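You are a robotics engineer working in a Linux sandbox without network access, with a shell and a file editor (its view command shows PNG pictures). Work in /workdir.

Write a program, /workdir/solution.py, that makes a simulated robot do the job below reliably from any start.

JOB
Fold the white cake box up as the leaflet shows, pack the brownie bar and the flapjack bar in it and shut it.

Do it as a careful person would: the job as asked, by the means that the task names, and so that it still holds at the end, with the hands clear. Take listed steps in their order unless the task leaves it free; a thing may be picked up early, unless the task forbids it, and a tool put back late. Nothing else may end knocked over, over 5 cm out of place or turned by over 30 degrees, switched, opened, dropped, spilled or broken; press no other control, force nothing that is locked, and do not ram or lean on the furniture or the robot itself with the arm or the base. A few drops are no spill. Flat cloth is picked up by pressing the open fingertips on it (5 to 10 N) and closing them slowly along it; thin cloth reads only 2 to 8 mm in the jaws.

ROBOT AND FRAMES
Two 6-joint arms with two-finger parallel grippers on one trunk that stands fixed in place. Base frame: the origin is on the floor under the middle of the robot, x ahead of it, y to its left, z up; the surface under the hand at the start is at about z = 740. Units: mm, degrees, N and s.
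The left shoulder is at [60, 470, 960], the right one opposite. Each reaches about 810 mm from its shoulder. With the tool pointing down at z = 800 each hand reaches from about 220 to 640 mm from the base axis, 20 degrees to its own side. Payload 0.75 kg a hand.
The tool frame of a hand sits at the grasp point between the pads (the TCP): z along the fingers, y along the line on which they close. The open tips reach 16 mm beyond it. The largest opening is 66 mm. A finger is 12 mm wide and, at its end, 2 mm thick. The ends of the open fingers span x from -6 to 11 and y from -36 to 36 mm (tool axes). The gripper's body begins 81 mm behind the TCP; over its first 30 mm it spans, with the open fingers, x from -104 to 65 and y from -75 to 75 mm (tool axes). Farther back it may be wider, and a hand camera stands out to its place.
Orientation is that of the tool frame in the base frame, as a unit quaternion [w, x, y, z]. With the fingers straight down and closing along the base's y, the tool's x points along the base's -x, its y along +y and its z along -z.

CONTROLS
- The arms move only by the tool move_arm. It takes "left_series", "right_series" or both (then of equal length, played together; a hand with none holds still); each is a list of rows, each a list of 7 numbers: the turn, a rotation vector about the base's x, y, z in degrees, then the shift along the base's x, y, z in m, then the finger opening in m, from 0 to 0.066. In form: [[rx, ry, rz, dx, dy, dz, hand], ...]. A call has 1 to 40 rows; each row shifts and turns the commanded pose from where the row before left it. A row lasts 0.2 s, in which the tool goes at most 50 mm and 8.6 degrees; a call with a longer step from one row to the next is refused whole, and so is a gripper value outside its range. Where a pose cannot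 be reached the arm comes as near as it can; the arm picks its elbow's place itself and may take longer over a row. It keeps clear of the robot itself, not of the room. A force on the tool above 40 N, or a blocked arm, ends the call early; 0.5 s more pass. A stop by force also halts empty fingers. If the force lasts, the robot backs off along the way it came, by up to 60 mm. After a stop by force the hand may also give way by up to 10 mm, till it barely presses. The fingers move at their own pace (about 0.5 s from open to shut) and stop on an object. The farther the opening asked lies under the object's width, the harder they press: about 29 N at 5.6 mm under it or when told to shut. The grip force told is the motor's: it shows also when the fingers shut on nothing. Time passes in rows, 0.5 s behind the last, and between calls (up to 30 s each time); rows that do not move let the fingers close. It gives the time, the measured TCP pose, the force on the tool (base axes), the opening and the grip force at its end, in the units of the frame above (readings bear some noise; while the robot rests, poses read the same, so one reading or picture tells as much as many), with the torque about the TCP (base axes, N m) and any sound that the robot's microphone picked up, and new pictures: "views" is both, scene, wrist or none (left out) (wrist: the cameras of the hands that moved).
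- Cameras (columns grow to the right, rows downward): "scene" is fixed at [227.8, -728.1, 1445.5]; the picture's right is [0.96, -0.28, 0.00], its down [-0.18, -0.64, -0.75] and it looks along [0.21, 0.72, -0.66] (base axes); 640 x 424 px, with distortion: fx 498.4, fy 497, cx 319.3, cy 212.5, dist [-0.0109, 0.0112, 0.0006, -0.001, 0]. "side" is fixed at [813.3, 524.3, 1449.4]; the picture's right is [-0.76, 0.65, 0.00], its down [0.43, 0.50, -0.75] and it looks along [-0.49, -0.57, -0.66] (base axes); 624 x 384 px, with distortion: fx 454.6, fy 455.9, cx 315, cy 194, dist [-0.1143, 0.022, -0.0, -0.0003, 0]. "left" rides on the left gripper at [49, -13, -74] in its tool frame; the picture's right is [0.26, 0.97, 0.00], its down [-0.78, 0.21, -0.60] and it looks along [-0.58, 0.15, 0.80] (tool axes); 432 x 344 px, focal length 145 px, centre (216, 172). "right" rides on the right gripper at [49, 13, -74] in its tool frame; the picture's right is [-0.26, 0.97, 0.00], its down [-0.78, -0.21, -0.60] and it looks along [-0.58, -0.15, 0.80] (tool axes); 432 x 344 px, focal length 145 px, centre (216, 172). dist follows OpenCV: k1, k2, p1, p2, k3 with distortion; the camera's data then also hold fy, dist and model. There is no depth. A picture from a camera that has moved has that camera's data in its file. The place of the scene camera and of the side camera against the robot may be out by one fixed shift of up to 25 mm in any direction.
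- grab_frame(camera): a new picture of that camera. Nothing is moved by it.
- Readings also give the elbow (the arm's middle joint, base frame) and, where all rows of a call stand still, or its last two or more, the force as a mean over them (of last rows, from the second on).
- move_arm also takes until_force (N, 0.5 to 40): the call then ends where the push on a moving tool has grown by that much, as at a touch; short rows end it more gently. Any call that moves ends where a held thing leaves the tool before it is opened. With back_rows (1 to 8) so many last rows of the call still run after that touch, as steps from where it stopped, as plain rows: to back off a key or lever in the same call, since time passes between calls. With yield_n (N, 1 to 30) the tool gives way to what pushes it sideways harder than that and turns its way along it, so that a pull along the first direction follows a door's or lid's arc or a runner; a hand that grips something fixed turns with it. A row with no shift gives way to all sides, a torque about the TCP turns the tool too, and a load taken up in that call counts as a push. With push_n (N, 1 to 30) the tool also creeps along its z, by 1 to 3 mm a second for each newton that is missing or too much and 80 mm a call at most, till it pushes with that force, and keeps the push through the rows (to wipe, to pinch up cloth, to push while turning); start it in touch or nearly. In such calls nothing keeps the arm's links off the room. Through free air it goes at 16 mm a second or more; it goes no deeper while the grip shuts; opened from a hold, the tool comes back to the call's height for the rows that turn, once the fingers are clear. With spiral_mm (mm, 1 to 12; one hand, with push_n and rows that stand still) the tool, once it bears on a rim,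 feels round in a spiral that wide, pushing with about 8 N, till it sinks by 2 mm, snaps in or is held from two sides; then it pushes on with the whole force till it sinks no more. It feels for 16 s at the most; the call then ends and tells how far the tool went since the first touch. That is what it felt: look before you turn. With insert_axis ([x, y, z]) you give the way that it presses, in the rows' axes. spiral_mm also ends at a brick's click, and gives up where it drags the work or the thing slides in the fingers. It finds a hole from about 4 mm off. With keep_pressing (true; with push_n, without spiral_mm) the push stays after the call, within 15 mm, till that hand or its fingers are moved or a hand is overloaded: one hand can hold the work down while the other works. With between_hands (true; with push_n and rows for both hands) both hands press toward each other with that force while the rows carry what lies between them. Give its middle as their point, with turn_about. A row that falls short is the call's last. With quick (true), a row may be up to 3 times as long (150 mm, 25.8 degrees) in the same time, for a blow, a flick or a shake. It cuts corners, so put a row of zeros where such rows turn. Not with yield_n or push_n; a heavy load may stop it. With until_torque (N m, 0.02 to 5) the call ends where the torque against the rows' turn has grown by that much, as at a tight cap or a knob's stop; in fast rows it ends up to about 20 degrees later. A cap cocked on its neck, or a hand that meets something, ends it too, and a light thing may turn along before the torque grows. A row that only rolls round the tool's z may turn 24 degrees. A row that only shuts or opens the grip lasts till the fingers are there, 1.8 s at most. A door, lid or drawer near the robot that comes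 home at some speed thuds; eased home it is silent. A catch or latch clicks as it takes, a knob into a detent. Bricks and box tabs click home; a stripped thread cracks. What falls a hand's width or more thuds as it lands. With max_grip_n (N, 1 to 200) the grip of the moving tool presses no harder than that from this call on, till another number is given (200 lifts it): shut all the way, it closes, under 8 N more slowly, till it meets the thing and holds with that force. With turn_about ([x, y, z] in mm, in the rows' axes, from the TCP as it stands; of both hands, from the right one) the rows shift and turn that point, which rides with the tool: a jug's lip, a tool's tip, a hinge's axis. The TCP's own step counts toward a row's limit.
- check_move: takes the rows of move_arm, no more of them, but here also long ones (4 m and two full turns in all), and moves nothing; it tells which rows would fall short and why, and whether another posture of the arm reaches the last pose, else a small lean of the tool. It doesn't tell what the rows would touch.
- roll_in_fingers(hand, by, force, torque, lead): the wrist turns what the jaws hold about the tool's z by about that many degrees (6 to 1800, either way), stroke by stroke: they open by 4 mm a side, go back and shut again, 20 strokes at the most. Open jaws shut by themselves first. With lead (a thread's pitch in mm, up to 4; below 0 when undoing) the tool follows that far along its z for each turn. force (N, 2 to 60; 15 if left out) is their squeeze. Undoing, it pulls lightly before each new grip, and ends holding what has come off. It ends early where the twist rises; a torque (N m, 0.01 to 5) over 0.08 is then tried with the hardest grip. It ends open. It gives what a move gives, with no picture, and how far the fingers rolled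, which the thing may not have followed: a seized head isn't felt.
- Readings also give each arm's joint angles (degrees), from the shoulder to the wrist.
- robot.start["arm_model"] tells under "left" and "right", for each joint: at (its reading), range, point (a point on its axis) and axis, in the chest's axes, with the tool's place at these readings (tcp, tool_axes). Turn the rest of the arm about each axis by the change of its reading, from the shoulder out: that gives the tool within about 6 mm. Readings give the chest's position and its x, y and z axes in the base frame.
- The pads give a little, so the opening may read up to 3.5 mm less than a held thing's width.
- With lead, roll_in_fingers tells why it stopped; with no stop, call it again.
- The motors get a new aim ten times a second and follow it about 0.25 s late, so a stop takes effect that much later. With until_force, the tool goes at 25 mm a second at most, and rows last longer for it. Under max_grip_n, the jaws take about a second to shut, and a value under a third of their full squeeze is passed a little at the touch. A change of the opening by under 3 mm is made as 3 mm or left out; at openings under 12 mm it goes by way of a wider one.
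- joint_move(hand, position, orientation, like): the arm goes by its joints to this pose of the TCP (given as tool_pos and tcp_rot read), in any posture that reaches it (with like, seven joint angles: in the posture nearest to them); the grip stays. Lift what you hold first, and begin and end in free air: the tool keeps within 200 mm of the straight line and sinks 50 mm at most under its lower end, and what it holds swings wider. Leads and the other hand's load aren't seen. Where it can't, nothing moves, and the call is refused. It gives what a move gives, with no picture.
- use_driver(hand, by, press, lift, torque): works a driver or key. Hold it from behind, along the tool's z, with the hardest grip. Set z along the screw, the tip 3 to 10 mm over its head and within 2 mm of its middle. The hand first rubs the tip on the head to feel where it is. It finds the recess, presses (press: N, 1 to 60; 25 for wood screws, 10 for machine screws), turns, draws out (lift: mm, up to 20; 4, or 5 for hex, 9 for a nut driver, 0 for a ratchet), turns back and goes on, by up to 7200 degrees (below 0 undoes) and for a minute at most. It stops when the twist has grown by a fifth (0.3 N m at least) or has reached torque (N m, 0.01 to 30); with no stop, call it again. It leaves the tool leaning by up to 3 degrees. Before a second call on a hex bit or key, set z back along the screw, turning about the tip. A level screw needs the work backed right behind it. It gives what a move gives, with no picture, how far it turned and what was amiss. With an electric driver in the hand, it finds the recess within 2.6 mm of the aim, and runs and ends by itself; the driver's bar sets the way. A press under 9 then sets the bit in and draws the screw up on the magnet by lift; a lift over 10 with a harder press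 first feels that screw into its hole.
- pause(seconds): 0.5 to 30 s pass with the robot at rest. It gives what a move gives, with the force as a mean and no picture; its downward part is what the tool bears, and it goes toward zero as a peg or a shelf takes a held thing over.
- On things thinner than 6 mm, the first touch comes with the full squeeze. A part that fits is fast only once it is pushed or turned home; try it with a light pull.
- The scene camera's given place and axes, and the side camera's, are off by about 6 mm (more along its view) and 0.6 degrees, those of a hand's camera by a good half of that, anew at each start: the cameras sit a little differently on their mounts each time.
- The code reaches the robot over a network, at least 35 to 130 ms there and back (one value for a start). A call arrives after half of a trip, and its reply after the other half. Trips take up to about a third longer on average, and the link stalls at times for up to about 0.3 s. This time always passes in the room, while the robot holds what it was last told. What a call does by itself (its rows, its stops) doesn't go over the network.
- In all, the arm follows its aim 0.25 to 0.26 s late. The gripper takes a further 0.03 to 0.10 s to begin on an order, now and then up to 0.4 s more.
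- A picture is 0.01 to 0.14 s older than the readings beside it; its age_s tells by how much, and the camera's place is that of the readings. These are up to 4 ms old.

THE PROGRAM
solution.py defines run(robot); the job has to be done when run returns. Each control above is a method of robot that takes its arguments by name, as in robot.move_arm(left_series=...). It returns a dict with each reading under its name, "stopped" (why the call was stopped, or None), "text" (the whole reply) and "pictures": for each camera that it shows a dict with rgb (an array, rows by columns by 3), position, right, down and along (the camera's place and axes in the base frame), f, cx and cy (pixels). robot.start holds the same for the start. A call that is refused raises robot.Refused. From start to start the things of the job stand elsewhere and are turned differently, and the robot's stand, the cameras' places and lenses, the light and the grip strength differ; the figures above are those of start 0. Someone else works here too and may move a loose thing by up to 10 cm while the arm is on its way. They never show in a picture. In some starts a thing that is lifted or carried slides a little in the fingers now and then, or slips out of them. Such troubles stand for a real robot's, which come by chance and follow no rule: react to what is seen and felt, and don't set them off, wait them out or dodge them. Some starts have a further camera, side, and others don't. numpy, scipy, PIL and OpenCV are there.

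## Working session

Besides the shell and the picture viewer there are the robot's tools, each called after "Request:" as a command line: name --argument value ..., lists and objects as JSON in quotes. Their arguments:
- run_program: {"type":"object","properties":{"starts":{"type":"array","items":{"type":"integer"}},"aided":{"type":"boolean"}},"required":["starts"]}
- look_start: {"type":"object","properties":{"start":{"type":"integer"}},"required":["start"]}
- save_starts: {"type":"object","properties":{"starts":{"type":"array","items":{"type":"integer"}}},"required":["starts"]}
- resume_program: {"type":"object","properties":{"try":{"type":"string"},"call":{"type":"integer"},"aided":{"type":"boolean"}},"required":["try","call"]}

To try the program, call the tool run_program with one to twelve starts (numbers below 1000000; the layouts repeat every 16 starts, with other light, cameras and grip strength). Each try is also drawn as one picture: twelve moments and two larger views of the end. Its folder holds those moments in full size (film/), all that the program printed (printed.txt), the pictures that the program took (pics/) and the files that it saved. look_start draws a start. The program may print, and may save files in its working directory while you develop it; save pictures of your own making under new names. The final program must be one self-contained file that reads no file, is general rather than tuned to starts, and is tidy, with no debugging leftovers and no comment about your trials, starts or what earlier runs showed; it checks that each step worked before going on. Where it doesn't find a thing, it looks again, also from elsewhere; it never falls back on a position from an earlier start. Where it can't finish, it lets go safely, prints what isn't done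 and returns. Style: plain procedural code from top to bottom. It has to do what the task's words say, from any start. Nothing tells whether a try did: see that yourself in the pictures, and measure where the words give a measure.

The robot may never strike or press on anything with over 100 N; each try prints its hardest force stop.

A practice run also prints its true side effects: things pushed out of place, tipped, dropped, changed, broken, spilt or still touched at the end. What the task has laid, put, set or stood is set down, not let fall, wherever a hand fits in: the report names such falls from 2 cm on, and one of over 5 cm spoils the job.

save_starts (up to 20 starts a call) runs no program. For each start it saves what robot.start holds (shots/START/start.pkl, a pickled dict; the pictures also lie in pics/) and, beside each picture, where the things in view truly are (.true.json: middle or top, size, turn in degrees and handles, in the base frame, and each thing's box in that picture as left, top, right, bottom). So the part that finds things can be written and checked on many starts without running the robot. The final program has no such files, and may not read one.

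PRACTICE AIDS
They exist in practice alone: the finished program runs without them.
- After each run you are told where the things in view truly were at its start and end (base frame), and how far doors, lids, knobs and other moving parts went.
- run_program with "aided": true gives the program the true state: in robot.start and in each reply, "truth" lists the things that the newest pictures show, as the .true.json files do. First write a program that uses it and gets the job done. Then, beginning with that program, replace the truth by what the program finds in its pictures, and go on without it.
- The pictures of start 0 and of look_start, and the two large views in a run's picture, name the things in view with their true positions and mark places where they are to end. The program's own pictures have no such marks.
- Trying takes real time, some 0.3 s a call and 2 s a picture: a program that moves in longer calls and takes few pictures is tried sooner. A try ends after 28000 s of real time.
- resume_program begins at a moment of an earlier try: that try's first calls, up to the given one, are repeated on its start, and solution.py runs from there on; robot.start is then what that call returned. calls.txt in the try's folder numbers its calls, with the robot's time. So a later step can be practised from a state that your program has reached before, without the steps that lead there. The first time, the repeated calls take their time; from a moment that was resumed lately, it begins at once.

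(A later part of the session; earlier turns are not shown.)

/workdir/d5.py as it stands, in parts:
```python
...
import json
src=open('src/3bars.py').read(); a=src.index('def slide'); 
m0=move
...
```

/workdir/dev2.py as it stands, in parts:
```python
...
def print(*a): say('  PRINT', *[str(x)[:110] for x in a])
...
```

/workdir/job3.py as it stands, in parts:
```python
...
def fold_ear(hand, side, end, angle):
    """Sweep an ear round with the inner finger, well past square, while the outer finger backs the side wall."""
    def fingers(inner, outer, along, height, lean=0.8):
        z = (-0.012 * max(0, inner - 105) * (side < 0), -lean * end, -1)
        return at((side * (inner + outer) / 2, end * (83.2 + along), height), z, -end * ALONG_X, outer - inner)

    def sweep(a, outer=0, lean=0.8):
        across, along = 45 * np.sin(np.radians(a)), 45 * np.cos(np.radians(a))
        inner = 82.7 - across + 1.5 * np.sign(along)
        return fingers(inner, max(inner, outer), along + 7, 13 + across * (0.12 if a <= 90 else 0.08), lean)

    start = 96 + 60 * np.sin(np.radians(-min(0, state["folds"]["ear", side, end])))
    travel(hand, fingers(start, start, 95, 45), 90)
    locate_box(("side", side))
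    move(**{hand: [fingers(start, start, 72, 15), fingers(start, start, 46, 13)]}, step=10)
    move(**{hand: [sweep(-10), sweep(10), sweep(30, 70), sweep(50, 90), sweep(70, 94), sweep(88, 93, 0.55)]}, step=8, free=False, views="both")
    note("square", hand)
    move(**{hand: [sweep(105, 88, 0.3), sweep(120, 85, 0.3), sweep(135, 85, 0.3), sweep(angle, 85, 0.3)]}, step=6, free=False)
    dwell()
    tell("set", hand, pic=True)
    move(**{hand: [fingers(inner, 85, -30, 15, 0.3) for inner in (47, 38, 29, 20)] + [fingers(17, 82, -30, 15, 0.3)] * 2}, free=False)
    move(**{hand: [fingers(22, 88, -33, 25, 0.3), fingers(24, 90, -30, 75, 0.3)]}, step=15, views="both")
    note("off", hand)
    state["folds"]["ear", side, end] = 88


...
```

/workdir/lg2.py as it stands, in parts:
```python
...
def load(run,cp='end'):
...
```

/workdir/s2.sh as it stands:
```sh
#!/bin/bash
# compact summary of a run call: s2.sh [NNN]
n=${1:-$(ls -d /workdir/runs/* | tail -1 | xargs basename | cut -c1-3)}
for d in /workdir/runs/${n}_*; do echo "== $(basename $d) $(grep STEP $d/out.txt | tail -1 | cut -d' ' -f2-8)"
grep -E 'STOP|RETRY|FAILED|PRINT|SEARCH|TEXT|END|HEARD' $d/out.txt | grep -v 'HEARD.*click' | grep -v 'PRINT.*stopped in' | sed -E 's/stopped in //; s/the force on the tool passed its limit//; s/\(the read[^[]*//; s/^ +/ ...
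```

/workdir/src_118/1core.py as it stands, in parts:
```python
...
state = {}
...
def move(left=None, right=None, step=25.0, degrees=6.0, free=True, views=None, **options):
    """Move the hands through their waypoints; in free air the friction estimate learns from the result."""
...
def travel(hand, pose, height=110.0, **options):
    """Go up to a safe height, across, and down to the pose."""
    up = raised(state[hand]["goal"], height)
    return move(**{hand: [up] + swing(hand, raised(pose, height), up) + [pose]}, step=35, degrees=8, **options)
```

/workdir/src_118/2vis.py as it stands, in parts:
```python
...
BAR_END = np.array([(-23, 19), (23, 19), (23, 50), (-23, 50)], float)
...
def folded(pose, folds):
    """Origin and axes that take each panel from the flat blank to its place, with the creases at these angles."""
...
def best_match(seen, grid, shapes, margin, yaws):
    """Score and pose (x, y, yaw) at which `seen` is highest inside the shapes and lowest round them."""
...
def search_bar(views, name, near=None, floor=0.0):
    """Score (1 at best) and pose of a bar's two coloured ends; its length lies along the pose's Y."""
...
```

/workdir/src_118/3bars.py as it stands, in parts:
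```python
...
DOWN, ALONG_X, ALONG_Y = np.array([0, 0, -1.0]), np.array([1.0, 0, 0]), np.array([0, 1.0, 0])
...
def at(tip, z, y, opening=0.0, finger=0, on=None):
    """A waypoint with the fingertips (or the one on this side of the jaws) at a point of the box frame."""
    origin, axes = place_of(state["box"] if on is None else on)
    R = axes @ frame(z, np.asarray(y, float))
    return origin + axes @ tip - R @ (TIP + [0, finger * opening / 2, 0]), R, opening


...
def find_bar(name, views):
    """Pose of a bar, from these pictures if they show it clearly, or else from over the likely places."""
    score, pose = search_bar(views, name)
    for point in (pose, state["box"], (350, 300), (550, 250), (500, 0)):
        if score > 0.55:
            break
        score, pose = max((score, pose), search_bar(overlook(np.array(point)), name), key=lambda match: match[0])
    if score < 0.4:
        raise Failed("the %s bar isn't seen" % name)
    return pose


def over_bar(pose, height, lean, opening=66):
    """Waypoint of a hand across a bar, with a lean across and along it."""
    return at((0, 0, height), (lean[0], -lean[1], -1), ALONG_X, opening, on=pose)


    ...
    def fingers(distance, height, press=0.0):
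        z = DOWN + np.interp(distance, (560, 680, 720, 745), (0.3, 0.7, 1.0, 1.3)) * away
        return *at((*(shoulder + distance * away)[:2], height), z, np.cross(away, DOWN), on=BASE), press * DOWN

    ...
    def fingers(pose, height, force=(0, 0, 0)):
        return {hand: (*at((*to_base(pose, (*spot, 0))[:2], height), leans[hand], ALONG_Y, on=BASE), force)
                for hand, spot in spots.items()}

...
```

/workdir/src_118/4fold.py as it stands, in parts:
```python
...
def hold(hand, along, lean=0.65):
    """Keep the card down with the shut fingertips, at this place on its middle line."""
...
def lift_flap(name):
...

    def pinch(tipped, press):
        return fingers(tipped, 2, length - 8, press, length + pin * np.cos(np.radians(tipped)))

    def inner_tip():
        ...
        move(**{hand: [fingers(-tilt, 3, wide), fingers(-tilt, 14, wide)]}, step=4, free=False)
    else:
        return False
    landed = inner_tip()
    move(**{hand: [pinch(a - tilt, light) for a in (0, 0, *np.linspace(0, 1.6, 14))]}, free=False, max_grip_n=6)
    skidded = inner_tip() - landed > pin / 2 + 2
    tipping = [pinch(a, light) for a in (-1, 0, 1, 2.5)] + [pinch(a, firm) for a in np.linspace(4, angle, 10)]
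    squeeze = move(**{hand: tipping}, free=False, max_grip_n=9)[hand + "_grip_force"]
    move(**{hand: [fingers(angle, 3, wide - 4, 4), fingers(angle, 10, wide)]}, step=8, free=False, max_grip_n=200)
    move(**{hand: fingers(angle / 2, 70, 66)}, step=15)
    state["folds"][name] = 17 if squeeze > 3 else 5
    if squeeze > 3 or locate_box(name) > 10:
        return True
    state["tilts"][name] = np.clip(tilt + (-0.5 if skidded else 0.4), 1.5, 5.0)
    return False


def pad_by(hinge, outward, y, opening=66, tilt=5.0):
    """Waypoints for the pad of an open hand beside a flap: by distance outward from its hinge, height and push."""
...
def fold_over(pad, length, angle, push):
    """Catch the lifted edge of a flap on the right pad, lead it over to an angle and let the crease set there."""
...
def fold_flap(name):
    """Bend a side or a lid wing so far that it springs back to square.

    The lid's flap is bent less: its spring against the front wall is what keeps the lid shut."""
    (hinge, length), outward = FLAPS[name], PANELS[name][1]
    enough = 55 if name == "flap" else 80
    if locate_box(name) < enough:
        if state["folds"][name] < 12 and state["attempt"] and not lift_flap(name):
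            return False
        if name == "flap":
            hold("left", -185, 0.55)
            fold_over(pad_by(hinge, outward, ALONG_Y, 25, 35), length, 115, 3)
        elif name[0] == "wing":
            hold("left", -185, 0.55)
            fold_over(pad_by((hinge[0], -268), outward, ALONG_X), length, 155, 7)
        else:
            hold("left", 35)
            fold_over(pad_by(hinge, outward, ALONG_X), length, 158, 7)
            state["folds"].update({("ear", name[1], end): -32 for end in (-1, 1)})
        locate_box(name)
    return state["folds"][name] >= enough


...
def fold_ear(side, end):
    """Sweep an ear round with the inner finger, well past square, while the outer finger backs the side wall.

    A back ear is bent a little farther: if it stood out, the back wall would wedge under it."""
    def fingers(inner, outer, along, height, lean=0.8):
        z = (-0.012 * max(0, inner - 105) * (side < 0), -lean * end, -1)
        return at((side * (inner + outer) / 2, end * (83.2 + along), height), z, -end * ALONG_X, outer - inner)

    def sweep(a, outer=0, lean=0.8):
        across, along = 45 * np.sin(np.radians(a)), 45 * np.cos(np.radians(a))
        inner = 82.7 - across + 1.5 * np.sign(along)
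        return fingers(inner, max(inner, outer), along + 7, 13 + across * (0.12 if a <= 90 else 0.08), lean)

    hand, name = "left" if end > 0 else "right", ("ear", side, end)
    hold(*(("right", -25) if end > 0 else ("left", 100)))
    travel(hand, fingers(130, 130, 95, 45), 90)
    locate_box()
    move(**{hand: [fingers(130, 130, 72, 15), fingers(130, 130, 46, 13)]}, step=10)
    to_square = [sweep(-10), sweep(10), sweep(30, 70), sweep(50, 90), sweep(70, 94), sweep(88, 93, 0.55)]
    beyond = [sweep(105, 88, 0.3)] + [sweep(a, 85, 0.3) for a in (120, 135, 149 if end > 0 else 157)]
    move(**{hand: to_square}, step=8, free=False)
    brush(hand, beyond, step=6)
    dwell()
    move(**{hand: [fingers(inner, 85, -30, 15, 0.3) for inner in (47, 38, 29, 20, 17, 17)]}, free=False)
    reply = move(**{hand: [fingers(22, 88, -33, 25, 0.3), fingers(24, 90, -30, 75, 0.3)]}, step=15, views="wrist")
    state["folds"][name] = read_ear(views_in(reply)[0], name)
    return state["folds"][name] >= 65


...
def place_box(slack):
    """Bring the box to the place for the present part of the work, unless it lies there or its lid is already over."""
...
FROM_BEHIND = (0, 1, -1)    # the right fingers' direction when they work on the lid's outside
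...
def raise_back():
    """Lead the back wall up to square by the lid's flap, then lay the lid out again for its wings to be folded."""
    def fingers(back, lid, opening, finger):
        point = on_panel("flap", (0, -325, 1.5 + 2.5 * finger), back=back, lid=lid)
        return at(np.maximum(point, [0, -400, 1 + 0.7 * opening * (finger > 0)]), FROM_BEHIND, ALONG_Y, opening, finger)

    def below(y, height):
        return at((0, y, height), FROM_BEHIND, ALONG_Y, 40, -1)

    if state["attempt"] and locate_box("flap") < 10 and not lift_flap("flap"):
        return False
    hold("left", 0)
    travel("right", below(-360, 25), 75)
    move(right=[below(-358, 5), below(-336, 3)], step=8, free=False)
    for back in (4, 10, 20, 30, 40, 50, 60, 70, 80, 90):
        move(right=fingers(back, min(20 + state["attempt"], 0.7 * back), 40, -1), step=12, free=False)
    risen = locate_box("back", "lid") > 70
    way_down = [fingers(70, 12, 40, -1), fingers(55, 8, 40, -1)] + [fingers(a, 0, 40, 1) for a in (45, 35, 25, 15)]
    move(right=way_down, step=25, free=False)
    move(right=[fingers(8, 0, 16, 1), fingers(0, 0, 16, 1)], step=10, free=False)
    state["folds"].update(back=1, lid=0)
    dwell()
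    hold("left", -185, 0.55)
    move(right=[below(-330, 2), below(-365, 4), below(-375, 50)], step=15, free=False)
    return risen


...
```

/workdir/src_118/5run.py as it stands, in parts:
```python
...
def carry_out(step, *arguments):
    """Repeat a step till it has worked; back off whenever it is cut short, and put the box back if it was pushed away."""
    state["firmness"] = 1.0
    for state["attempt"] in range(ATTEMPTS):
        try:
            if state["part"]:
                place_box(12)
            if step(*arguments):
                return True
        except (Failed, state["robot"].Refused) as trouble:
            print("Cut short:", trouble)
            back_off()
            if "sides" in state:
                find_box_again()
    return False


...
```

```bash
cd /workdir; sed -n 33,62p runs/118_start127/out.txt | cut -c1-170; echo; sed -n 1,62p runs/118_start134/out.txt | cut -c1-170 | grep 'bar flap' | head -30; grep -h 'grip carry_bar' runs/{088,095,097,107,118}_*/out.txt | awk '{printf "%s/%s ", $4, $5}'
```

```text
  #63 bar brownie 0.64 [444. 315.  90.] true [441.0, 309.0, 749.0] 90.00 0
  #63 bar flapjack 0.54 [592. 155. 152.] true [587.0, 149.0, 749.0] 151.00 0
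  #64 bar flapjack 0.75 [592. 156. 152.] true [587.0, 149.0, 749.0] 151.00 0
  plan ('left', array([444., 315.,  90.]), array([445., 315.,  90.]), (0, 0))
  plan ('left', array([592., 156., 332.]), array([550., 360.,  90.]), (0.12, 0))
  #67 bar flapjack 0.71 [592. 157. 152.] true [587.0, 149.0, 749.0] 151.00 0
  #74 grip carry_bar:897 45.70 3.80
  #82 bar brownie 0.52 [446. 314.  94.] true [441.0, 309.0, 749.0] 90.00 0
  #83 bar brownie 0.67 [444. 315.  90.] true [441.0, 309.0, 749.0] 90.00 0
  #83 bar flapjack 0.55 [554. 358.  88.] true [551.0, 353.0, 749.0] 90.00 0
  #84 bar flapjack 0.70 [554. 360.  90.] true [551.0, 353.0, 749.0] 90.00 0
  plan ('left', array([444., 315.,  90.]), array([430., 315.,  90.]), (0, 0))
  plan ('left', array([554., 360.,  90.]), array([550., 360., 120.]), (0, 0))
  #88 located [453.5 -87.1   2.4] dbox [-5.5 -3.9 -0.4] bare 0.000 | 
  #93 located [453.7 -86.9   2.3] dbox [-5.7 -4.1 -0.3] bare 0.000 | 
  #101 located [401.2 -96.7   0.3] dbox [-5.2 -4.3 -0.3] bare 0.001 | 
  RETRY bring_blank 2
  #102 bar brownie 0.53 [446. 314.  94.] true [441.0, 309.0, 749.0] 90.00 0
  #103 bar brownie 0.67 [444. 315.  90.] true [441.0, 309.0, 749.0] 90.00 0
  #103 bar flapjack 0.55 [554. 358.  88.] true [551.0, 353.0, 749.0] 90.00 0
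  #104 bar flapjack 0.70 [554. 360.  91.] true [551.0, 353.0, 749.0] 90.00 0
  plan ('left', array([444., 315.,  90.]), array([430., 315.,  90.]), (0, 0))
  plan ('left', array([554., 360.,  91.]), array([550., 360., 120.]), (0, 0))
  #108 located [401.1 -96.9   0.3] dbox [-5.1 -4.1 -0.3] bare 0.000 | 
  #113 located [401.2 -96.8   0.3] dbox [-5.2 -4.2 -0.3] bare 0.002 | 
  #121 located [ 394.6 -100.    -0.2] dbox [-5.6 -4.  -0.8] bare 0.001 | 
STEP 2 bring_blank ok call 122 t=263 cpu=7 peak 32 l bring_blank:988>clear_bars:951>carry_bar:885 | 
  #143 bar brownie 0.55 [444. 315.  94.] true [441.0, 309.0, 749.0] 90.00 0
  #143 bar flapjack 0.55 [552. 359.  91.] true [551.0, 353.0, 749.0] 90.00 0
STEP 3 calibrate ok call 144 t=341 cpu=3 peak 27 l calibrate:767 | 

  #13 bar flapjack 0.72 [529. -23.  72.] true [526.0, -28.0, 749.0] 71.00 0
  #16 bar flapjack 0.71 [529. -23.  72.] true [526.0, -28.0, 749.0] 71.00 0
  #31 bar flapjack 0.71 [529. -23.  72.] true [526.0, -28.0, 749.0] 71.00 0
  #34 bar flapjack 0.43 [462.  -1.  74.] true [526.0, -28.0, 749.0] 71.00 0
  #37 bar flapjack 0.44 [462.   1.  70.] true [526.0, -28.0, 749.0] 71.00 0
  #45 bar flapjack 0.72 [529. -23.  72.] true [526.0, -28.0, 749.0] 71.00 0
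  #48 bar flapjack 0.45 [463.   0.  72.] true [526.0, -28.0, 749.0] 71.00 0
  #51 bar flapjack 0.45 [528. -20.  74.] true [526.0, -28.0, 749.0] 71.00 0
  #54 bar flapjack 0.44 [462.  -1.  74.] true [526.0, -28.0, 749.0] 71.00 0
  #57 bar flapjack 0.44 [462.   0.  72.] true [526.0, -28.0, 749.0] 71.00 0
  #65 bar flapjack 0.73 [529. -23.  72.] true [526.0, -28.0, 749.0] 71.00 0
  #68 bar flapjack 0.44 [462.  -1.  74.] true [526.0, -28.0, 749.0] 71.00 0
  #71 bar flapjack 0.44 [462.  -1.  74.] true [526.0, -28.0, 749.0] 71.00 0
  #80 bar flapjack 0.72 [529. -23.  72.] true [526.0, -28.0, 749.0] 71.00 0
  #83 bar flapjack 0.45 [528. -22.  72.] true [526.0, -28.0, 749.0] 71.00 0
  #94 bar flapjack 0.39 [580. 133.  90.] true [578.0, 127.0, 749.0] 89.00 0
  #95 bar flapjack 0.65 [579. 134.  90.] true [578.0, 127.0, 749.0] 89.00 0
  #113 bar flapjack 0.38 [579. 132.  89.] true [578.0, 127.0, 749.0] 89.00 0
  #114 bar flapjack 0.65 [579. 133.  90.] true [578.0, 127.0, 749.0] 89.00 0
43.50/2.10 44.40/4.20 42.30/2.00 44.40/3.70 40.20/5.50 44.90/2.80 41.30/3.20 44.50/5.00 42.10/2.80 0.00/0.80 44.90/3.50 45.10/2.10 43.20/1.70 45.10/2.90 41.40/3.40 44.80/4.10 41.60/3.00 44.40/3.60 44.50/4.80 40.60/4.00 44.50/4.60 44.30/5.10 42.80/1.80 44.60/3.00 41.60/3.10 44.60/4.10 40.70/4.20 44.90/3.80 42.80/6.30 44.90/2.50 41.50/2.00 44.50/3.60 42.20/2.20 42.60/2.20 44.50/4.10 39.90/2.00 44.80/2.80 40.20/10.70 44.80/2.90 40.70/4.30 44.30/3.60 41.00/3.30 44.30/5.30 43.20/2.20 44.20/4.80 41.00/3.20 44.90/2.60 40.30/6.60 45.10/2.90 41.60/3.30 44.50/3.70 42.50/3.60 44.40/5.30 40.00/5.40 44.70/4.80 43.20/2.40 44.80/3.90 43.00/1.90 44.90/3.30 41.50/3.70 45.90/4.00 41.50/3.70 45.90/3.90 41.90/4.20 45.00/2.80 44.40/4.70 40.60/3.00 44.80/3.70 44.30/4.30 41.80/2.40 44.60/3.40 38.70/1.10 45.30/2.30 41.00/3.50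 44.20/4.70 42.70/7.70 44.90/2.50 40.00/7.00 44.50/4.10 39.60/5.00 44.80/3.20 43.00/1.60 44.80/3.60 40.80/3.90 45.40/2.00 40.50/4.30 44.60/3.80 41.40/2.40 0.00/11.90 44.60/4.20 41.00/2.20 45.00/2.50 40.80/5.70 44.60/4.70 41.00/3.00 44.40/4.10 41.30/6.90 44.30/4.80 41.60/2.40 44.80/3.40 39.20/2.80 44.60/3.60 41.00/3.60 44.60/5.00 41.20/5.20 44.90/3.20 42.20/9.90 45.00/3.10 41.40/3.10 44.40/4.90 42.60/3.10 44.80/4.10 42.60/6.80 44.80/3.50 41.30/3.40 44.50/5.40 41.30/3.10 44.20/5.00 41.40/10.10 44.30/3.90 39.50/4.50 44.30/4.10 38.90/2.00 46.40/2.20 55.40/2.50 45.70/3.80 41.00/2.90 44.60/2.60 44.30/5.40 43.10/2.00 44.60/3.90 44.60/3.90 41.20/3.30 44.60/4.80 43.30/1.80 44.50/4.80 40.70/3.70 44.80/3.40 42.50/1.80 44.90/3.30 42.40/9.00 44.90/3.20 41.30/6.20 45.00/3.40 41.80/3.60 44.80/4.00 41.40/3.30 44.80/4.10 44.20/2.50 0.00/10.90 0.00/0.10 0.00/0.00 44.50/4.00 40.60/4.20 45.10/3.20 
```

```bash
cd /workdir; grep -n -A75 '^BAR = ' src/2vis.py | head -120; sed -n '/STEP 2 /,/STEP 11 /p' runs/118_start134/out.txt | cut -c1-190 | grep -v ' bar ' | grep -v plan
```

```text
7:BAR = np.array([46.0, 100.0, 18.0])
8-BAR_OUTLINE = np.array([(-23, -50, 0), (23, -50, 0), (23, 50, 0), (-23, 50, 0)], float)
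9-BAR_END = np.array([(-23, 19), (23, 19), (23, 50), (-23, 50)], float)
10-
11-
12-def panels():
13-    """Each panel of the flat blank: its parent, the direction away from its hinge, and its corners from the hinge round."""
14-    def whole(*half):
15-        return list(half) + [(-x, y) for x, y in half[::-1]]
16-
17-    table = {"floor": (None, (0, 0), whole((81.5, -86.7), (81.5, 86.7))),
18-             "front": ("floor", (0, 1), whole((83.3, 86.7), (83.3, 139.7))),
19-             "top": ("front", (0, 1), whole((83.3, 139.7), (83.3, 146.3))),
20-             "inner": ("top", (0, 1), whole((79.2, 146.3), (76.1, 198.8), (62, 198.8), (62, 201.7),
21-                                            (28, 201.7), (28, 198.8))),
22-             "back": ("floor", (0, -1), whole((81.8, -86.7), (81.8, -139.7))),
23-             "lid": ("back", (0, -1), whole((77.1, -139.7), (77.1, -303))),
24-             "flap": ("lid", (0, -1), whole((72.7, -303), (60.7, -347.9)))}
25-    ear = np.array([(83, 83.2), (83, 143.6), (123, 143.6), (133.1, 123.5), (133.1, 83.2)])
26-    wing = np.array([(77.1, -145.5), (91.7, -150.7), (106.6, -166.6), (122.4, -195.2), (122.4, -278.9), (77.1, -296.6)])
27-    for side in (-1, 1):
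28-        table["side", side] = "floor", (side, 0), np.array([(81.5, -84), (135, -84), (135, 84), (81.5, 84)]) * [side, 1]
29-        table["wing", side] = "lid", (side, 0), wing * [side, 1]
30-        for end in (-1, 1):
31-            table["ear", side, end] = ("side", side), (0, end), ear * [side, end]
32-    return {name: (parent, np.array([*outward, 0.0]), np.c_[corners, np.full(len(corners), CARD / 2)])
33-            for name, (parent, outward, corners) in table.items()}
34-
35-
36-def border(corners, spacing=6.0):
37-    """Points round a panel, with the border's direction at each."""
38-    points, along = [], []
39-    for a, b in zip(corners, np.roll(corners, -1, 0)):
40-        length = np.linalg.norm(b - a)
41-        if length > 10:
42-            for t in np.linspace(2.5 / length, 1 - 2.5 / length, max(2, int(length / spacing))):
43-                points.append(a + t * (b - a))
44-                along.append((b - a) / length)
45-    return np.array(points), np.array(along)
46-
47-
48-PANELS = panels()
49-BORDERS = {name: border(corners) for name, (_, _, corners) in PANELS.items()}
50-
51-
52-def place_of(pose):
53-    """Origin and axes of something that lies on the table at (x, y, yaw in degrees)."""
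54-    return np.array([pose[0], pose[1], TABLE]), turn([0, 0, np.radians(pose[2])])
55-
56-
57-def to_base(pose, points):
58-    origin, axes = place_of(pose)
59-    return origin + np.asarray(points, float) @ axes.T
60-
61-
62-def from_base(pose, points):
63-    origin, axes = place_of(pose)
64-    return (points - origin) @ axes
65-
66-
67-def folded(pose, folds):
68-    """Origin and axes that take each panel from the flat blank to its place, with the creases at these angles."""
69-    places = {"floor": place_of(pose)}
70-    for name, (parent, outward, corners) in PANELS.items():
71-        if parent:
72-            origin, axes = places[parent]
73-            bent = axes @ turn(np.array([outward[1], -outward[0], 0]) * np.radians(folds.get(name, 0)))
74-            places[name] = origin + (axes - bent) @ corners[0], bent
75-    return places
76-
77-
78-# ---------------------------------------------------------------- cameras
79-
80-def sort_pixels(camera, rgb):
81-    """Masks of table, card and bars.  White is what the camera's pictures have mostly shown as their brightest part."""
82-    soft = cv2.GaussianBlur(rgb, (0, 0), 1.2)
STEP 2 bring_blank ok call 204 t=393 cpu=18 peak 29 l bring_blank:988>clear_bars:951>carry_bar:894 | 
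STEP 3 calibrate ok call 226 t=472 cpu=3 peak 24 l calibrate:767 | 
STEP 4 move_on sides ok call 231 t=485 cpu=1 peak 20 l move_on:1318>clear_bars:946>find_bar:832>overlook:823>travel:335 | 
  #236 located [393.1 -72.5  -2. ] dbox [-2.1 -3.5 -0. ] bare 0.000 | 
  LIFT RS True [5 w4 g8][1 w-1 g7] 
STEP 5 lift_flap RS ok call 247 t=510 cpu=0 peak 27 r lift_flap:1067 | RS=16
  #252 located [395.6 -71.2  -2. ] dbox [-1.6 -3.8 -0. ] bare 0.000 | 
  STOP 258 lift_flap:1064 stopped in row 3 (right hand): the force on the tool passed its limit at 40 N (the readings are [ 2. -0. -0.] [3. 2. 1.]
  PRINT Cut short: stopped in row 3 (right hand): the force on the tool passed its limit at 40 N (the readings are from after the
  SEARCH [395.6 -71.2  -2. ] -> [395.6 -71.2  -2. ]
  RETRY lift_flap LS 1
  #272 located [394.7 -71.3  -2.1] dbox [-1.7 -3.7 -0.9] bare 0.000 | 
  LIFT LS True [2 w2 g4][-4 w-4 g6] 
STEP 6 lift_flap LS ok call 280 t=555 cpu=1 peak 35 r lift_flap:1055 | LS=14
  #283 located [385.4 -73.1  -3.6] dbox [-2.4 -2.9 -0.4] bare 0.000 RS 15/16 | 
  #287 located [385.  -72.8  -3.6] dbox [-2.  -3.2 -0.4] bare 0.000 | 
  #302 located [381.9 -65.9  -2.9] dbox [-1.9 -4.1 -0.1] bare 0.033 RS 88/95 | RS=95 RFE=-40 RBE=-41
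STEP 7 fold_flap RS ok call 303 t=600 cpu=1 peak 28 l fold_flap:1119>hold:1023>bear:270 | 
  #306 located [381.6 -66.   -2.8] dbox [-1.6 -4.  -0.2] bare 0.031 LS 14/14 | 
  #316 located [380.4 -65.9  -3.2] dbox [-1.4 -3.1 -0.8] bare 0.020 LS 94/93 | LS=93 LFE=-34 LBE=-34
STEP 8 fold_flap LS ok call 317 t=627 cpu=0 peak 27 r fold_flap:1120>fold_over:1094 | 
  #323 located [379.8 -65.5  -3.1] dbox [-1.8 -2.5  0.1] bare 0.035 | 
  #331 located [380.  -63.9  -3.4] dbox [-2.  -3.1 -0.6] bare 0.043 | 
  #337 ear LBE 90/93
STEP 9 fold_ear 1 -1 ok call 338 t=662 cpu=1 peak 26 l fold_ear:1142>hold:1023>bear:270 | LS=89 LBE=93
  #342 located [377.7 -62.   -4.2] dbox [-2.7 -3.   0.2] bare 0.040 | 
  TEXT 343 ["right hand out of reach, approached as far as the arm can: row 4 (row 4: the arm would meet the robot's body; short by 7.0 mm and 0.0 degrees)"]
  PRINT Cut short: a row was out of reach
  #345 grip back_off:1488 0.00 21.00
  #347 grip back_off:1488 0.00 20.90
  SEARCH [377.7 -62.   -4.2] -> [373.7 -50.   -3. ]
  RETRY fold_ear -1 -1 1
  #356 located [371.6 -50.5  -3.3] dbox [-2.6 -3.5  0.3] bare 0.032 | 
  TEXT 361 ["right hand out of reach, approached as far as the arm can: row 19 (row 19: the arm would meet the robot's body; short by 21.0 mm and 0.0 degrees)"]
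  PRINT Cut short: a row was out of reach
  #363 grip back_off:1488 0.00 21.50
  SEARCH [371.6 -50.5  -3.3] -> [371.6 -42.5  -3.3]
  #375 located [368.  -42.1  -2.6] dbox [-2.  -2.9 -0.4] bare 0.029 | 
  #387 located [388.3 -76.1  -2.9] dbox [-2.3 -2.9 -0.1] bare 0.017 | 
  RETRY fold_ear -1 -1 2
  #391 located [388.7 -75.9  -3. ] dbox [-2.7 -3.1  0. ] bare 0.027 | 
  #399 located [389.5 -78.5  -3.1] dbox [-2.5 -3.5  0.1] bare 0.042 | 
  #405 ear RBE 95/96
STEP 10 fold_ear -1 -1 ok call 406 t=775 cpu=3 peak 26 l place_box:1308>draw_box:1298 | RS=87 RBE=96
  #417 located [393.7 -74.5  -2.2] dbox [-1.7 -3.5  0.2] bare 0.005 | 
  #429 located [388.8 -12.8  -0.5] dbox [-1.8 -3.2 -0.5] bare 0.001 | 
STEP 11 move_on FW ok call 430 t=821 cpu=1 peak 23 l move_on:1320>place_box:1308>draw_box:1295>hold:1023>bear:270 | 
```

```bash
cd /workdir; sed -n '/^def search_bar/,$p' src/2vis.py | head -60; python3 - <<'E'
import pickle
L=pickle.load(open('/workdir/runs/118_start134/log.pkl','rb'))
import cv2,numpy as np
ims=[r['pictures']['left']['rgb'] for n,r,*_ in L if n in (34,37,83)]
cv2.imwrite('/workdir/v/a.png',np.hstack(ims)[...,::-1])
t=L[-1][1]['truth']; t=t['things'] if isinstance(t,dict) else t
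for n,r,*_ in L[::-1]:
    t=r['truth']; t=t['things'] if isinstance(t,dict) else t
    b=[a for a in t if 'bar' in a['name']]
    if b: print(n,b); break
E
```

```text
def search_bar(views, name, near=None, floor=0.0):
    """Score (1 at best) and pose of a bar's two coloured ends; its length lies along the pose's Y."""
    def match(grid, yaws):
        seen, count = 0.0, 0.0
        for view in views:
            low, high = (project(view, grid + [0, 0, floor + height]) for height in (1, BAR[2] - 1))
            colour = np.minimum(sample(view[name], low), sample(view[name], high))
            other = np.maximum(*(sample(view["table"] | view["card"], pixels) for pixels in (low, high)))
            weight = view["f"] / np.linalg.norm(grid - camera_pose(view)[0], axis=2)
            seen, count = seen + colour * weight, count + np.maximum(colour, other) * weight
        return best_match(seen / (count + 0.05), grid, [BAR_END, -BAR_END], 10, yaws)

    middle, reach = ((450, 0), (330, 560)) if near is None else (near[:2], (150, 150))
    rough = match(table_grid(middle, reach, 4.0), range(0, 180, 10))[1]
    return match(table_grid(rough[:2], (75, 75), 1.0), rough[2] + np.arange(-10, 10.1, 1.0))


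# ---------------------------------------------------------------- finding and measuring the box

def search_blank(views):
    """Score and rough pose of the flat blank: where its outline has card inside and table outside."""
    grid = table_grid((450, -100), (410, 700), 5.0)
    seen = sum(sample(view["card"] * 1.0 - view["table"], project(view, grid), 0) for view in views)
    shapes = [corners[:, :2] for _, _, corners in PANELS.values()]
    return best_match(np.clip(seen, -1.5, 1.5), grid, shapes, 25, range(-80, 81, 4))


def silhouette(view, places, camera):
    """The pixels that the box covers."""
    mask = np.zeros(view["red"].shape, np.uint8)
    for name, (origin, axes) in places.items():
        corners = PANELS[name][2]
        ring = np.linspace(corners, np.roll(corners, -1, 0), 8, axis=1).reshape(-1, 3) @ axes.T + origin
        pixels = project(view, ring, camera).clip(-4000, 4000)
        cv2.fillPoly(mask, [np.round(pixels * 16).astype(np.int32)], 1, shift=4)
    return cv2.morphologyEx(mask, cv2.MORPH_CLOSE, np.ones((3, 3), np.uint8))


def find_edges(view, places, reach):
    """The points of the panels' outline that show as card against table within `reach` pixels, and where they show."""
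    camera, edges = camera_pose(view), []
    covered = silhouette(view, places, camera)
    steps = np.arange(-reach - 4, reach + 4.01, 0.5)
    for name in PANELS:
        (origin, axes), (flat, along) = places[name], BORDERS[name]
        flat = flat + [0, 0, np.sign((camera[0] - origin) @ axes[:, 2] - CARD / 2)]
        pixels = project(view, origin + flat @ axes.T, camera)
        normal = (project(view, origin + (flat + along) @ axes.T, camera) - pixels)[:, ::-1] * [-1, 1]
        normal /= np.linalg.norm(normal, axis=1)[:, None] + 1e-9
        normal *= (sample(covered, pixels - 3.5 * normal, 0) - sample(covered, pixels + 3.5 * normal, 0))[:, None]
        line = pixels[:, None] + steps[None, :, None] * normal[:, None]
        red = sample(view["red"], line)
        fitting = sample(view["table"], line[:, 16:], 0) * sample(view["card"], line[:, :-16], 0)
        drop = (red[:, 7:-9] - red[:, 9:-7]) * fitting
        k = drop.argmax(1).clip(1, drop.shape[1] - 2)
        a, b, c = (drop[np.arange(len(k)), k + i] for i in (-1, 0, 1))
        found = (b > 8) & (a > 0) & (c > 0) & (b >= a) & (b >= c)
        offset = steps[k + 8] + 0.5 * np.clip(0.5 * (a - c) / np.minimum(a - 2 * b + c, -1e-6), -1, 1)
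        edges.append((name, flat[found], (pixels + offset[:, None] * normal)[found], normal[found]))
    return edges
790 [{'name': 'brownie bar', 'centre': [391.0, 115.0, 752.0], 'size': [46.0, 100.0, 18.0], 'yaw': -94.0, 'tilt': 0, 'foot_top_z': [743.0, 761.0]}, {'name': 'flapjack bar', 'centre': [388.0, 52.0, 752.0], 'size': [46.0, 100.0, 18.0], 'yaw': 87.0, 'tilt': 0, 'foot_top_z': [743.0, 761.0]}]
```

View /workdir/v/a.png

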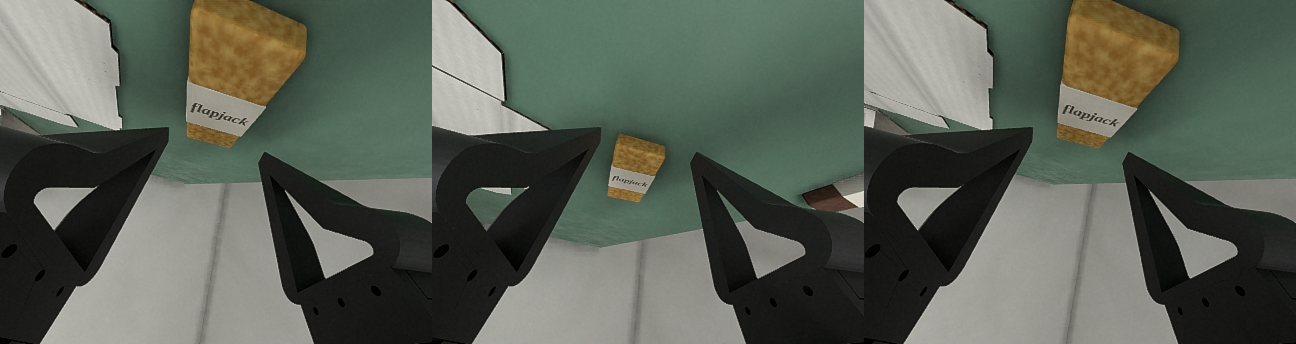

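```bash
cd /workdir; sed -n '/^def table_grid/,/^def search_bar/p' src/2vis.py; grep -n 'best_match' src/*.py
```

```text
def table_grid(middle, reach, cell):
    """Points on the table round (x, y), rows along x and columns along y."""
    x, y = np.meshgrid(*(np.arange(m - r, m + r, cell) for m, r in zip(middle, reach)), indexing="ij")
    return np.dstack([x, y, np.full(x.shape, TABLE)])


def best_match(seen, grid, shapes, margin, yaws):
    """Score and pose (x, y, yaw) at which `seen` is highest inside the shapes and lowest round them."""
    cell = grid[1, 0, 0] - grid[0, 0, 0]
    reach = int((np.linalg.norm(np.vstack(shapes), axis=1).max() + margin) / cell) + 1
    seen = np.pad(seen.astype(np.float32), reach)
    disc = cv2.getStructuringElement(cv2.MORPH_ELLIPSE, (2 * int(margin / cell) + 1,) * 2)
    best = (-np.inf, None)
    for yaw in yaws:
        inside = np.zeros((2 * reach + 1, 2 * reach + 1), np.uint8)
        for shape in shapes:
            corners = shape @ place_of((0, 0, yaw))[1][:2, :2].T / cell + reach
            cv2.fillPoly(inside, [np.round(corners[:, ::-1] * 16).astype(np.int32)], 1, shift=4)
        around = cv2.dilate(inside, disc) - inside
        score = cv2.matchTemplate(seen, (inside / inside.sum() - around / around.sum()).astype(np.float32), cv2.TM_CCORR)
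        spot = np.unravel_index(score.argmax(), score.shape)
        if score[spot] > best[0]:
            best = (score[spot], np.array([*grid[spot][:2], yaw]))
    return best


def search_bar(views, name, near=None, floor=0.0):
src/2vis.py:147:def best_match(seen, grid, shapes, margin, yaws):
src/2vis.py:177:        return best_match(seen / (count + 0.05), grid, [BAR_END, -BAR_END], 10, yaws)
src/2vis.py:191:    return best_match(np.clip(seen, -1.5, 1.5), grid, shapes, 25, range(-80, 81, 4))
```

```bash
cd /workdir; python3 - <<'E'
import re
p='src/2vis.py'; s=open(p).read()
s=s.replace('''def best_match(seen, grid, shapes, margin, yaws):''','''def best_match(seen, grid, shapes, margin, yaws, handicap=0.0):''')
s=s.replace('''        score = cv2.matchTemplate(seen, (inside / inside.sum() - around / around.sum()).astype(np.float32), cv2.TM_CCORR)
''','''        pattern = (inside / inside.sum() - around / around.sum()).astype(np.float32)
        score = cv2.matchTemplate(seen, pattern, cv2.TM_CCORR) - handicap
''')
s=s.replace('''    """Score (1 at best) and pose of a bar's two coloured ends; its length lies along the pose's Y."""
''','''    """Score (1 at best) and pose of a bar's two coloured ends; its length lies along the pose's Y.

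    Where only one end shows, two poses fit alike, and the one near the expected place is taken."""
''')
s=s.replace('''        return best_match(seen / (count + 0.05), grid, [BAR_END, -BAR_END], 10, yaws)
''','''        handicap = 0.0 if near is None else 0.05 * (np.linalg.norm(grid[..., :2] - near[:2], axis=2) > 50)
        return best_match(seen / (count + 0.05), grid, [BAR_END, -BAR_END], 10, yaws, handicap)
''')
open(p,'w').write(s)
E
cat > t31.py <<'E'
exec(open('lg2.py').read())
V=load('118_start134','1')
for n in (34,48,51,54,68,83):
    print(n,search_bar([V[n,'left']],'flapjack',np.array([529,-23,72.])))
E
python3 t31.py; grep -h ' bar ' runs/{088,095,097,107,118}_*/out.txt | sed 's/[][,]/ /g' | awk '$4>0.3 {dx=$5-$9; dy=$6-$10; d=sqrt(dx*dx+dy*dy); if (d>13) print $0, d}' | head -30
```

```text
34 (np.float64(0.4320108890533447), array([528., -20.,  74.]))
48 (np.float64(0.4517456293106079), array([528., -22.,  72.]))
51 (np.float64(0.44757646322250366), array([528., -20.,  74.]))
54 (np.float64(0.44237756729125977), array([528., -20.,  74.]))
68 (np.float64(0.4437723755836487), array([528., -20.,  74.]))
83 (np.float64(0.44787412881851196), array([529., -21.,  74.]))
  #32 bar flapjack 0.43  462.  -5.  74.  true  526.0  -28.0  749.0  71.00 0 68.0074
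  #35 bar flapjack 0.44  461.  -4.  74.  true  526.0  -28.0  749.0  71.00 0 69.2892
  #33 bar flapjack 0.43  460.  -3.  74.  true  526.0  -28.0  749.0  71.00 0 70.5762
  #36 bar flapjack 0.44  460.   0.  70.  true  526.0  -28.0  749.0  71.00 0 71.6938
  #34 bar flapjack 0.43  462.  -1.  74.  true  526.0  -28.0  749.0  71.00 0 69.4622
  #37 bar flapjack 0.44  462.   1.  70.  true  526.0  -28.0  749.0  71.00 0 70.2638
  #48 bar flapjack 0.45  463.   0.  72.  true  526.0  -28.0  749.0  71.00 0 68.942
  #54 bar flapjack 0.44  462.  -1.  74.  true  526.0  -28.0  749.0  71.00 0 69.4622
  #57 bar flapjack 0.44  462.   0.  72.  true  526.0  -28.0  749.0  71.00 0 69.857
  #68 bar flapjack 0.44  462.  -1.  74.  true  526.0  -28.0  749.0  71.00 0 69.4622
  #71 bar flapjack 0.44  462.  -1.  74.  true  526.0  -28.0  749.0  71.00 0 69.4622
```

```bash
cd /workdir; python3 - <<'E'
def rep(p,a,b):
    s=open(p).read(); assert s.count(a)==1,(p,a); open(p,'w').write(s.replace(a,b))
rep('src/3bars.py','''    """Waypoint of a hand across a bar, with a lean across and along it."""
    return at((0, 0, height), (lean[0], -lean[1], -1), ALONG_X, opening, on=pose)''','''    """Waypoint of a hand across a bar, with a lean across and along it and its lowest corner at this height."""
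    return at((0, 0, height + 25 * abs(lean[0]) + 4 * lean[1]), (lean[0], -lean[1], -1), ALONG_X, opening, on=pose)''')
rep('src/3bars.py','''        if score < 0.4:
            return
''','''        if score < 0.28:
            return
''')
rep('src/4fold.py','''    """Lead the back wall up to square by the lid's flap, then lay the lid out again for its wings to be folded."""
''','''    """Lead the back wall up to square by the lid's flap, then lay the lid out again for its wings to be folded.

    The back ears are nudged in first: the wall would wedge under one that stood out."""
''')
rep('src/4fold.py','''    hold("left", 0)
    travel("right", below(-360, 25), 75)
''','''    hold("left", 0)
    nudges = [at((x, y, 28), FROM_BEHIND, ALONG_Y) for x in (-48, 48) for y in (-112, -62, -112)]
    travel("right", nudges[0], 90)
    move(right=nudges, step=10, free=False)
    travel("right", below(-360, 25), 75)
''')
rep('src/4fold.py','''    """Sweep an ear round with the inner finger, well past square, while the outer finger backs the side wall.

    A back ear is bent a little farther: if it stood out, the back wall would wedge under it."""''','''    """Sweep an ear round with the inner finger, well past square, while the outer finger backs the side wall."""''')
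rep('src/4fold.py','''    def pinch(tipped, press):
        return fingers(tipped, 2, length - 8, press, length + pin * np.cos(np.radians(tipped)))
''','''    def pinch(tipped, press, opening=length - 8):
        return fingers(tipped, 2, opening, press, length + pin * np.cos(np.radians(tipped)))
''')
rep('src/4fold.py','''    move(**{hand: [fingers(angle, 3, wide - 4, 4), fingers(angle, 10, wide)]}, step=8, free=False, max_grip_n=200)
''','''    easing = [pinch(angle, 8, state[hand]["width"] + 3), fingers(angle, 3, wide - 4, 4), fingers(angle, 10, wide)]
    move(**{hand: easing}, step=8, free=False, max_grip_n=200)
''')
rep('src/5run.py','place_box(12)','place_box(max(-6, 12 - 4 * state["attempt"]))')
E
./b2.sh 'def run(robot): trace("raise_back", pic=True); go(robot, ("118_start132", 21))'
```

```text
(no output)
```

Request:
resume_program --try "118_start132" --call 415 --aided true

```text
start 132: the program ran to its end; ended at 1142 s after 209 calls; force stops 0; side effects: none; picture: runs/119_start132/film.png
truly, at the start (base frame, mm): white cake box middle [449.0, -41.0, 741.0], turned 150.0 degrees; brownie bar middle [270.0, 239.0, 749.0], turned -120.0 degrees; white cake box inside top [448.0, -42.0, 743.0], turned 150.0 degrees; flapjack bar middle [476.0, 199.0, 749.0], turned 111.0 degrees; white cake box right back ear middle [300.0, -84.0, 741.0], turned to 0.0 degrees (shut 90.0, open 0.0); white cake box right side middle [356.0, 13.0, 741.0], turned to -0.0 degrees (shut 90.0, open 0.0); white cake box right lid wing middle [253.0, -187.0, 741.0], turned to 0.0 degrees (shut 90.0, open 0.0); white cake box back wall middle [393.0, -139.0, 741.0], turned to -0.0 degrees (shut 90.0, open 0.0); white cake box lid middle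 [339.0, -233.0, 741.0], turned to 0.0 degrees (shut 90.0, open 0.0); white cake box right front ear middle [412.0, 111.0, 741.0], turned to -0.0 degrees (shut 90.0, open 0.0); white cake box left back ear middle [487.0, -192.0, 741.0], turned to 0.0 degrees (shut 90.0, open 0.0); white cake box inner wall middle [535.0, 109.0, 741.0], turned to -0.0 degrees (shut 90.0, open 0.0); white cake box wall top middle [521.0, 83.0, 741.0], turned to -0.0 degrees (shut 90.0, open 0.0); white cake box front wall middle [506.0, 58.0, 741.0], turned to -0.0 degrees (shut 90.0, open 0.0); white cake box lid flap middle [288.0, -322.0, 741.0], turned to 0.0 degrees (shut 90.0, open 0.0); white cake box left lid wing middle [422.0, -284.0, 741.0], turned to 0.0 degrees (shut 90.0, open 0.0)
truly, at the end (base frame, mm): white cake box middle [398.0, 94.0, 741.0], turned -179.0 degrees; brownie bar middle [397.0, 115.0, 752.0], turned -88.0 degrees; white cake box inside top [398.0, 92.0, 743.0], turned -179.0 degrees; flapjack bar middle [396.0, 50.0, 752.0], turned 91.0 degrees; white cake box wall top middle [397.0, 177.0, 795.0], turned to 83.5 degrees (shut 90.0, open 0.0); white cake box right front ear middle [344.0, 176.0, 768.0], turned to 89.6 degrees (shut 90.0, open 0.0); white cake box front wall middle [397.0, 180.0, 768.0], turned to 89.6 degrees (shut 90.0, open 0.0); white cake box inner wall middle [397.0, 174.0, 769.0], turned to 96.7 degrees (shut 90.0, open 0.0); white cake box lid flap middle [397.0, 169.0, 771.0], turned to 86.0 degrees (shut 90.0, open 0.0); white cake box left front ear middle [449.0, 178.0, 768.0], turned to 89.6 degrees (shut 90.0, open 0.0); white cake box lid middle [399.0, 87.0, 794.0], turned to 92.8 degrees (shut 90.0, open 0.0); white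 cake box right lid wing middle [323.0, 88.0, 773.0], turned to 93.2 degrees (shut 90.0, open 0.0); white cake box right side middle [317.0, 92.0, 768.0], turned to 89.4 degrees (shut 90.0, open 0.0); white cake box left lid wing middle [472.0, 91.0, 773.0], turned to 98.8 degrees (shut 90.0, open 0.0); white cake box left side middle [480.0, 95.0, 768.0], turned to 89.4 degrees (shut 90.0, open 0.0); white cake box right back ear middle [347.0, 9.0, 768.0], turned to 89.7 degrees (shut 90.0, open 0.0)
truly, parts that move: white cake box right back ear turns from 90 (shut) to 0 (open) degrees: 0 at the start, -51.9 to 158.1 on the way, 89.7 at the end; white cake box right side turns from 90 (shut) to 0 (open) degrees: -0 at the start, -0 to 152.9 on the way, 89.4 at the end; white cake box right lid wing turns from 90 (shut) to 0 (open) degrees: 0 at the start, 0 to 157 on the way, 93.2 at the end; white cake box back wall turns from 90 (shut) to 0 (open) degrees: -0 at the start, -0.3 to 90.6 on the way, 87.7 at the end; white cake box lid turns from 90 (shut) to 0 (open) degrees: 0 at the start, 0 to 92.8 on the way, 92.8 at the end; white cake box right front ear turns from 90 (shut) to 0 (open) degrees: -0 at the start, -52 to 151.4 on the way, 89.6 at the end; white cake box left back ear turns from 90 (shut) to 0 (open) degrees: 0 at the start, -47.3 to 156.8 on the way, 89.6 at the end; white cake box inner wall turns from 90 (shut) to 0 (open) degrees: -0 at the start, -0 to 121.5 on the way, 96.7 at the end
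```

```bash
cd /workdir; head -32 runs/119_start132/out.txt | cut -c1-190; ./s2.sh 119; grep -h '^END' runs/{088,095,097,107,118}_*/out.txt | grep -oE 'WT=[0-9]+ IW=[0-9]+' | sort | uniq -c | tr '\n' ';'
```

```text
  #419 located [393.  101.3   0.1] dbox [ 5.  -3.3 -0.1] bare 0.012 | RS=89 LS=89 RFE=90 LFE=90 RBE=80 LBE=91 FW=90 WT=84 IW=95 LF=17
  #421 hold:1023 L tip=[ 0.3 -1.5 16.3] miss=[ 0.3 -1.5  0.3] F=[ 2. -0.  4.] w=0 g=23.6 dbox [ 5.  -3.3 -0.1] 
  #423 hold:1025 L tip=[1.6 1.4 6. ] miss=[1.6 1.4 4. ] F=[-10.   8.  12.] w=0 g=23.3 dbox [ 6.  -3.3 -0.1] 
  #428 raise_back:1353 R tip=[  44.5 -111.3   28.5] miss=[-3.5  0.7  0.5] F=[  9.   8. -10.] w=0 g=23.6 dbox [ 6.  -3.3 -0.1] RBE=93 LBE=92 LW=20
  #431 raise_back:1355 R tip=[  -0.3 -322.9   15.9] miss=[-0.3 -1.  -1.3] F=[-8. -3.  7.] w=40 g=0.1 dbox [ 6.  -3.3 -0.1] 
  #433 raise_back:1357 R tip=[  -1.9 -310.2   44.3] miss=[-1.9 -1.5 -0.9] F=[-2. -3. -9.] w=40 g=0.2 dbox [ 6.  -3.3 -0.1] BW=4 LID=4 LF=20
  #435 raise_back:1357 R tip=[  -2.1 -301.3   82.1] miss=[-2.1 -0.7 -0.7] F=[ -0.  -1. -10.] w=40 g=0.0 dbox [ 6.  -3.3 -0.1] BW=9 LID=8
  #437 raise_back:1357 R tip=[  -2.7 -274.8  139.7] miss=[-2.7 -1.2 -0.9] F=[ 2.  2. -8.] w=40 g=0.3 dbox [ 6.  -3.3 -0.1] BW=20 LID=13
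  #439 raise_back:1357 R tip=[  -2.5 -237.2  184.5] miss=[-2.5 -2.9 -2. ] F=[ 0. -1. -8.] w=40 g=0.1 dbox [ 6.  -3.3 -0.1] BW=33
  #441 raise_back:1357 R tip=[  -2.7 -204.7  209.8] miss=[-2.7 -2.5 -2.2] F=[-10.  -8.  -1.] w=40 g=0.9 dbox [ 6.  -3.3 -0.1] BW=44
  #443 raise_back:1357 R tip=[  -2.7 -168.1  228.2] miss=[-2.7 -2.  -3.4] F=[-10.  -9.  -2.] w=40 g=0.5 dbox [ 6.  -3.3 -0.1] BW=54
  #445 raise_back:1357 R tip=[  -2.4 -130.   241.2] miss=[-2.4 -2.8 -3.4] F=[-10. -11.  -2.] w=40 g=0.1 dbox [ 6.  -3.3 -0.1] BW=65
  #447 raise_back:1357 R tip=[ -3.4 -89.8 247.2] miss=[-3.4 -3.1 -3.3] F=[-11. -12.  -3.] w=40 g=0.2 dbox [ 6.  -3.3 -0.1] BW=75
  #449 raise_back:1357 R tip=[ -2.1 -48.7 246.4] miss=[-2.1 -3.1 -3. ] F=[-12. -15.  -2.] w=40 g=0.8 dbox [ 6.  -3.3 -0.1] BW=86 LID=11
  #451 raise_back:1357 R tip=[ -1.   -8.8 238. ] miss=[-1.  -3.3 -3.2] F=[-15. -18.  -4.] w=40 g=0.3 dbox [ 6.  -3.3 -0.1] BW=91 LID=18
  #454 located [394.1  95.   -0.2] dbox [4.9 3.  0.2] bare 0.026 BW 96/91 LID 13/18 | 
  #456 raise_back:1360 R tip=[  -1.6 -328.1   56.2] miss=[-1.6 -1.  -0.9] F=[2. 2. 5.] w=40 g=0.1 dbox [4.9 3.  0.2] BW=13 LID=1 LF=17
  #458 raise_back:1361 R tip=[   0.  -329.1    6.8] miss=[ 0.  -0.1  0.3] F=[-8. -2.  7.] w=16 g=0.0 dbox [4.9 3.  0.2] BW=0
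  #462 let_go:747 L tip=[-7.2 44.2 84.9] miss=[-1.9  2.7 -1.3] F=[ 9. -8. -7.] w=0 g=23.7 dbox [3.9 4.  0.2] RW=17
  #466 located [392.5 101.    0.1] dbox [ 5.5 -2.  -0.1] bare 0.000 | 
  #468 hold:1023 L tip=[   2.9 -185.6   19.8] miss=[ 2.9 -0.6  3.8] F=[ 14. -19.  -8.] w=0 g=23.3 dbox [ 5.5 -2.  -0.1] 
  #471 hold:1025 L tip=[  -0.6 -186.6    5.4] miss=[-0.6 -1.6  3.4] F=[-11.  16.  11.] w=0 g=23.6 dbox [ 5.5 -5.  -0.1] 
  #475 raise_back:1365 R tip=[  -3.9 -361.1   62.1] miss=[-3.9 -0.3 -2. ] F=[ 9.  3. -9.] w=40 g=0.1 dbox [ 5.5 -5.  -0.1] 
STEP 22 raise_back ok call 476 t=862 cpu=1 peak 25 l raise_back:1364>hold:1023 | 
  #479 located [393.5  97.5   0.3] dbox [ 4.5 -1.5 -0.3] bare 0.000 RW 13/17 | 
  #489 located [393.2  99.8   0.1] dbox [ 4.8 -3.8 -0.1] bare 0.000 RW 95/93 | RW=93
STEP 23 fold_flap RW ok call 490 t=892 cpu=0 peak 24 l fold_flap:1122>fold_over:1105 | 
  #493 located [393.2  99.8   0.2] dbox [ 4.8 -3.8 -0.2] bare 0.000 LW 16/20 | 
  #503 located [392.9  95.5   0. ] dbox [ 5.1  1.5 -0. ] bare 0.004 LW 100/99 | LW=99
STEP 24 fold_flap LW ok call 504 t=916 cpu=0 peak 25 l fold_flap:1122>fold_over:1101 | 
  #507 located [392.8 100.    0.2] dbox [ 5.2 -3.  -0.2] bare 0.008 LF 11/17 | 
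  #517 located [392.7  98.    0.1] dbox [ 5.3 -1.  -0.1] bare 0.000 LF 66/70 | LF=70
== 119_start132 29 shut ok call 624 t=1141 cpu=2
END RS=89 LS=89 RFE=90 LFE=90 RBE=90 LBE=92 FW=90 WT=84 IW=97 BW=42 LID=93 RW=93 LW=99 LF=86 [-1. 21. 12.] [ -3. -44.  12.]
      1 WT=0 IW=8;      1 WT=82 IW=98;      1 WT=84 IW=96;      1 WT=85 IW=95;      1 WT=86 IW=93;      1 WT=87 IW=92;      5 WT=88 IW=91;      2 WT=88 IW=92;      3 WT=89 IW=90;      1 WT=89 IW=91;      1 WT=89 IW=92;      3 WT=90 IW=89;      3 WT=90 IW=90;      1 WT=91 IW=88;      1 WT=91 IW=89;      5 WT=92 IW=87;      1 WT=92 IW=88;      1 WT=93 IW=86;      1 WT=93 IW=87;      3 WT=94 IW=86;      1 WT=94 IW=87;      1 WT=95 IW=86;
```

```bash
cd /workdir; python3 - <<'E'
def rep(p,a,b):
    s=open(p).read(); assert s.count(a)==1,(p,a); open(p,'w').write(s.replace(a,b))
rep('src/4fold.py','''fold_over(pad_by((hinge[0], -268), outward, ALONG_X), length, 155, 7)''','''fold_over(pad_by((hinge[0], -268), outward, ALONG_X), length, 152 - 3 * outward[0], 7)''')
E
./b2.sh 'def run(robot): go(robot)'
```

```text
(no output)
```

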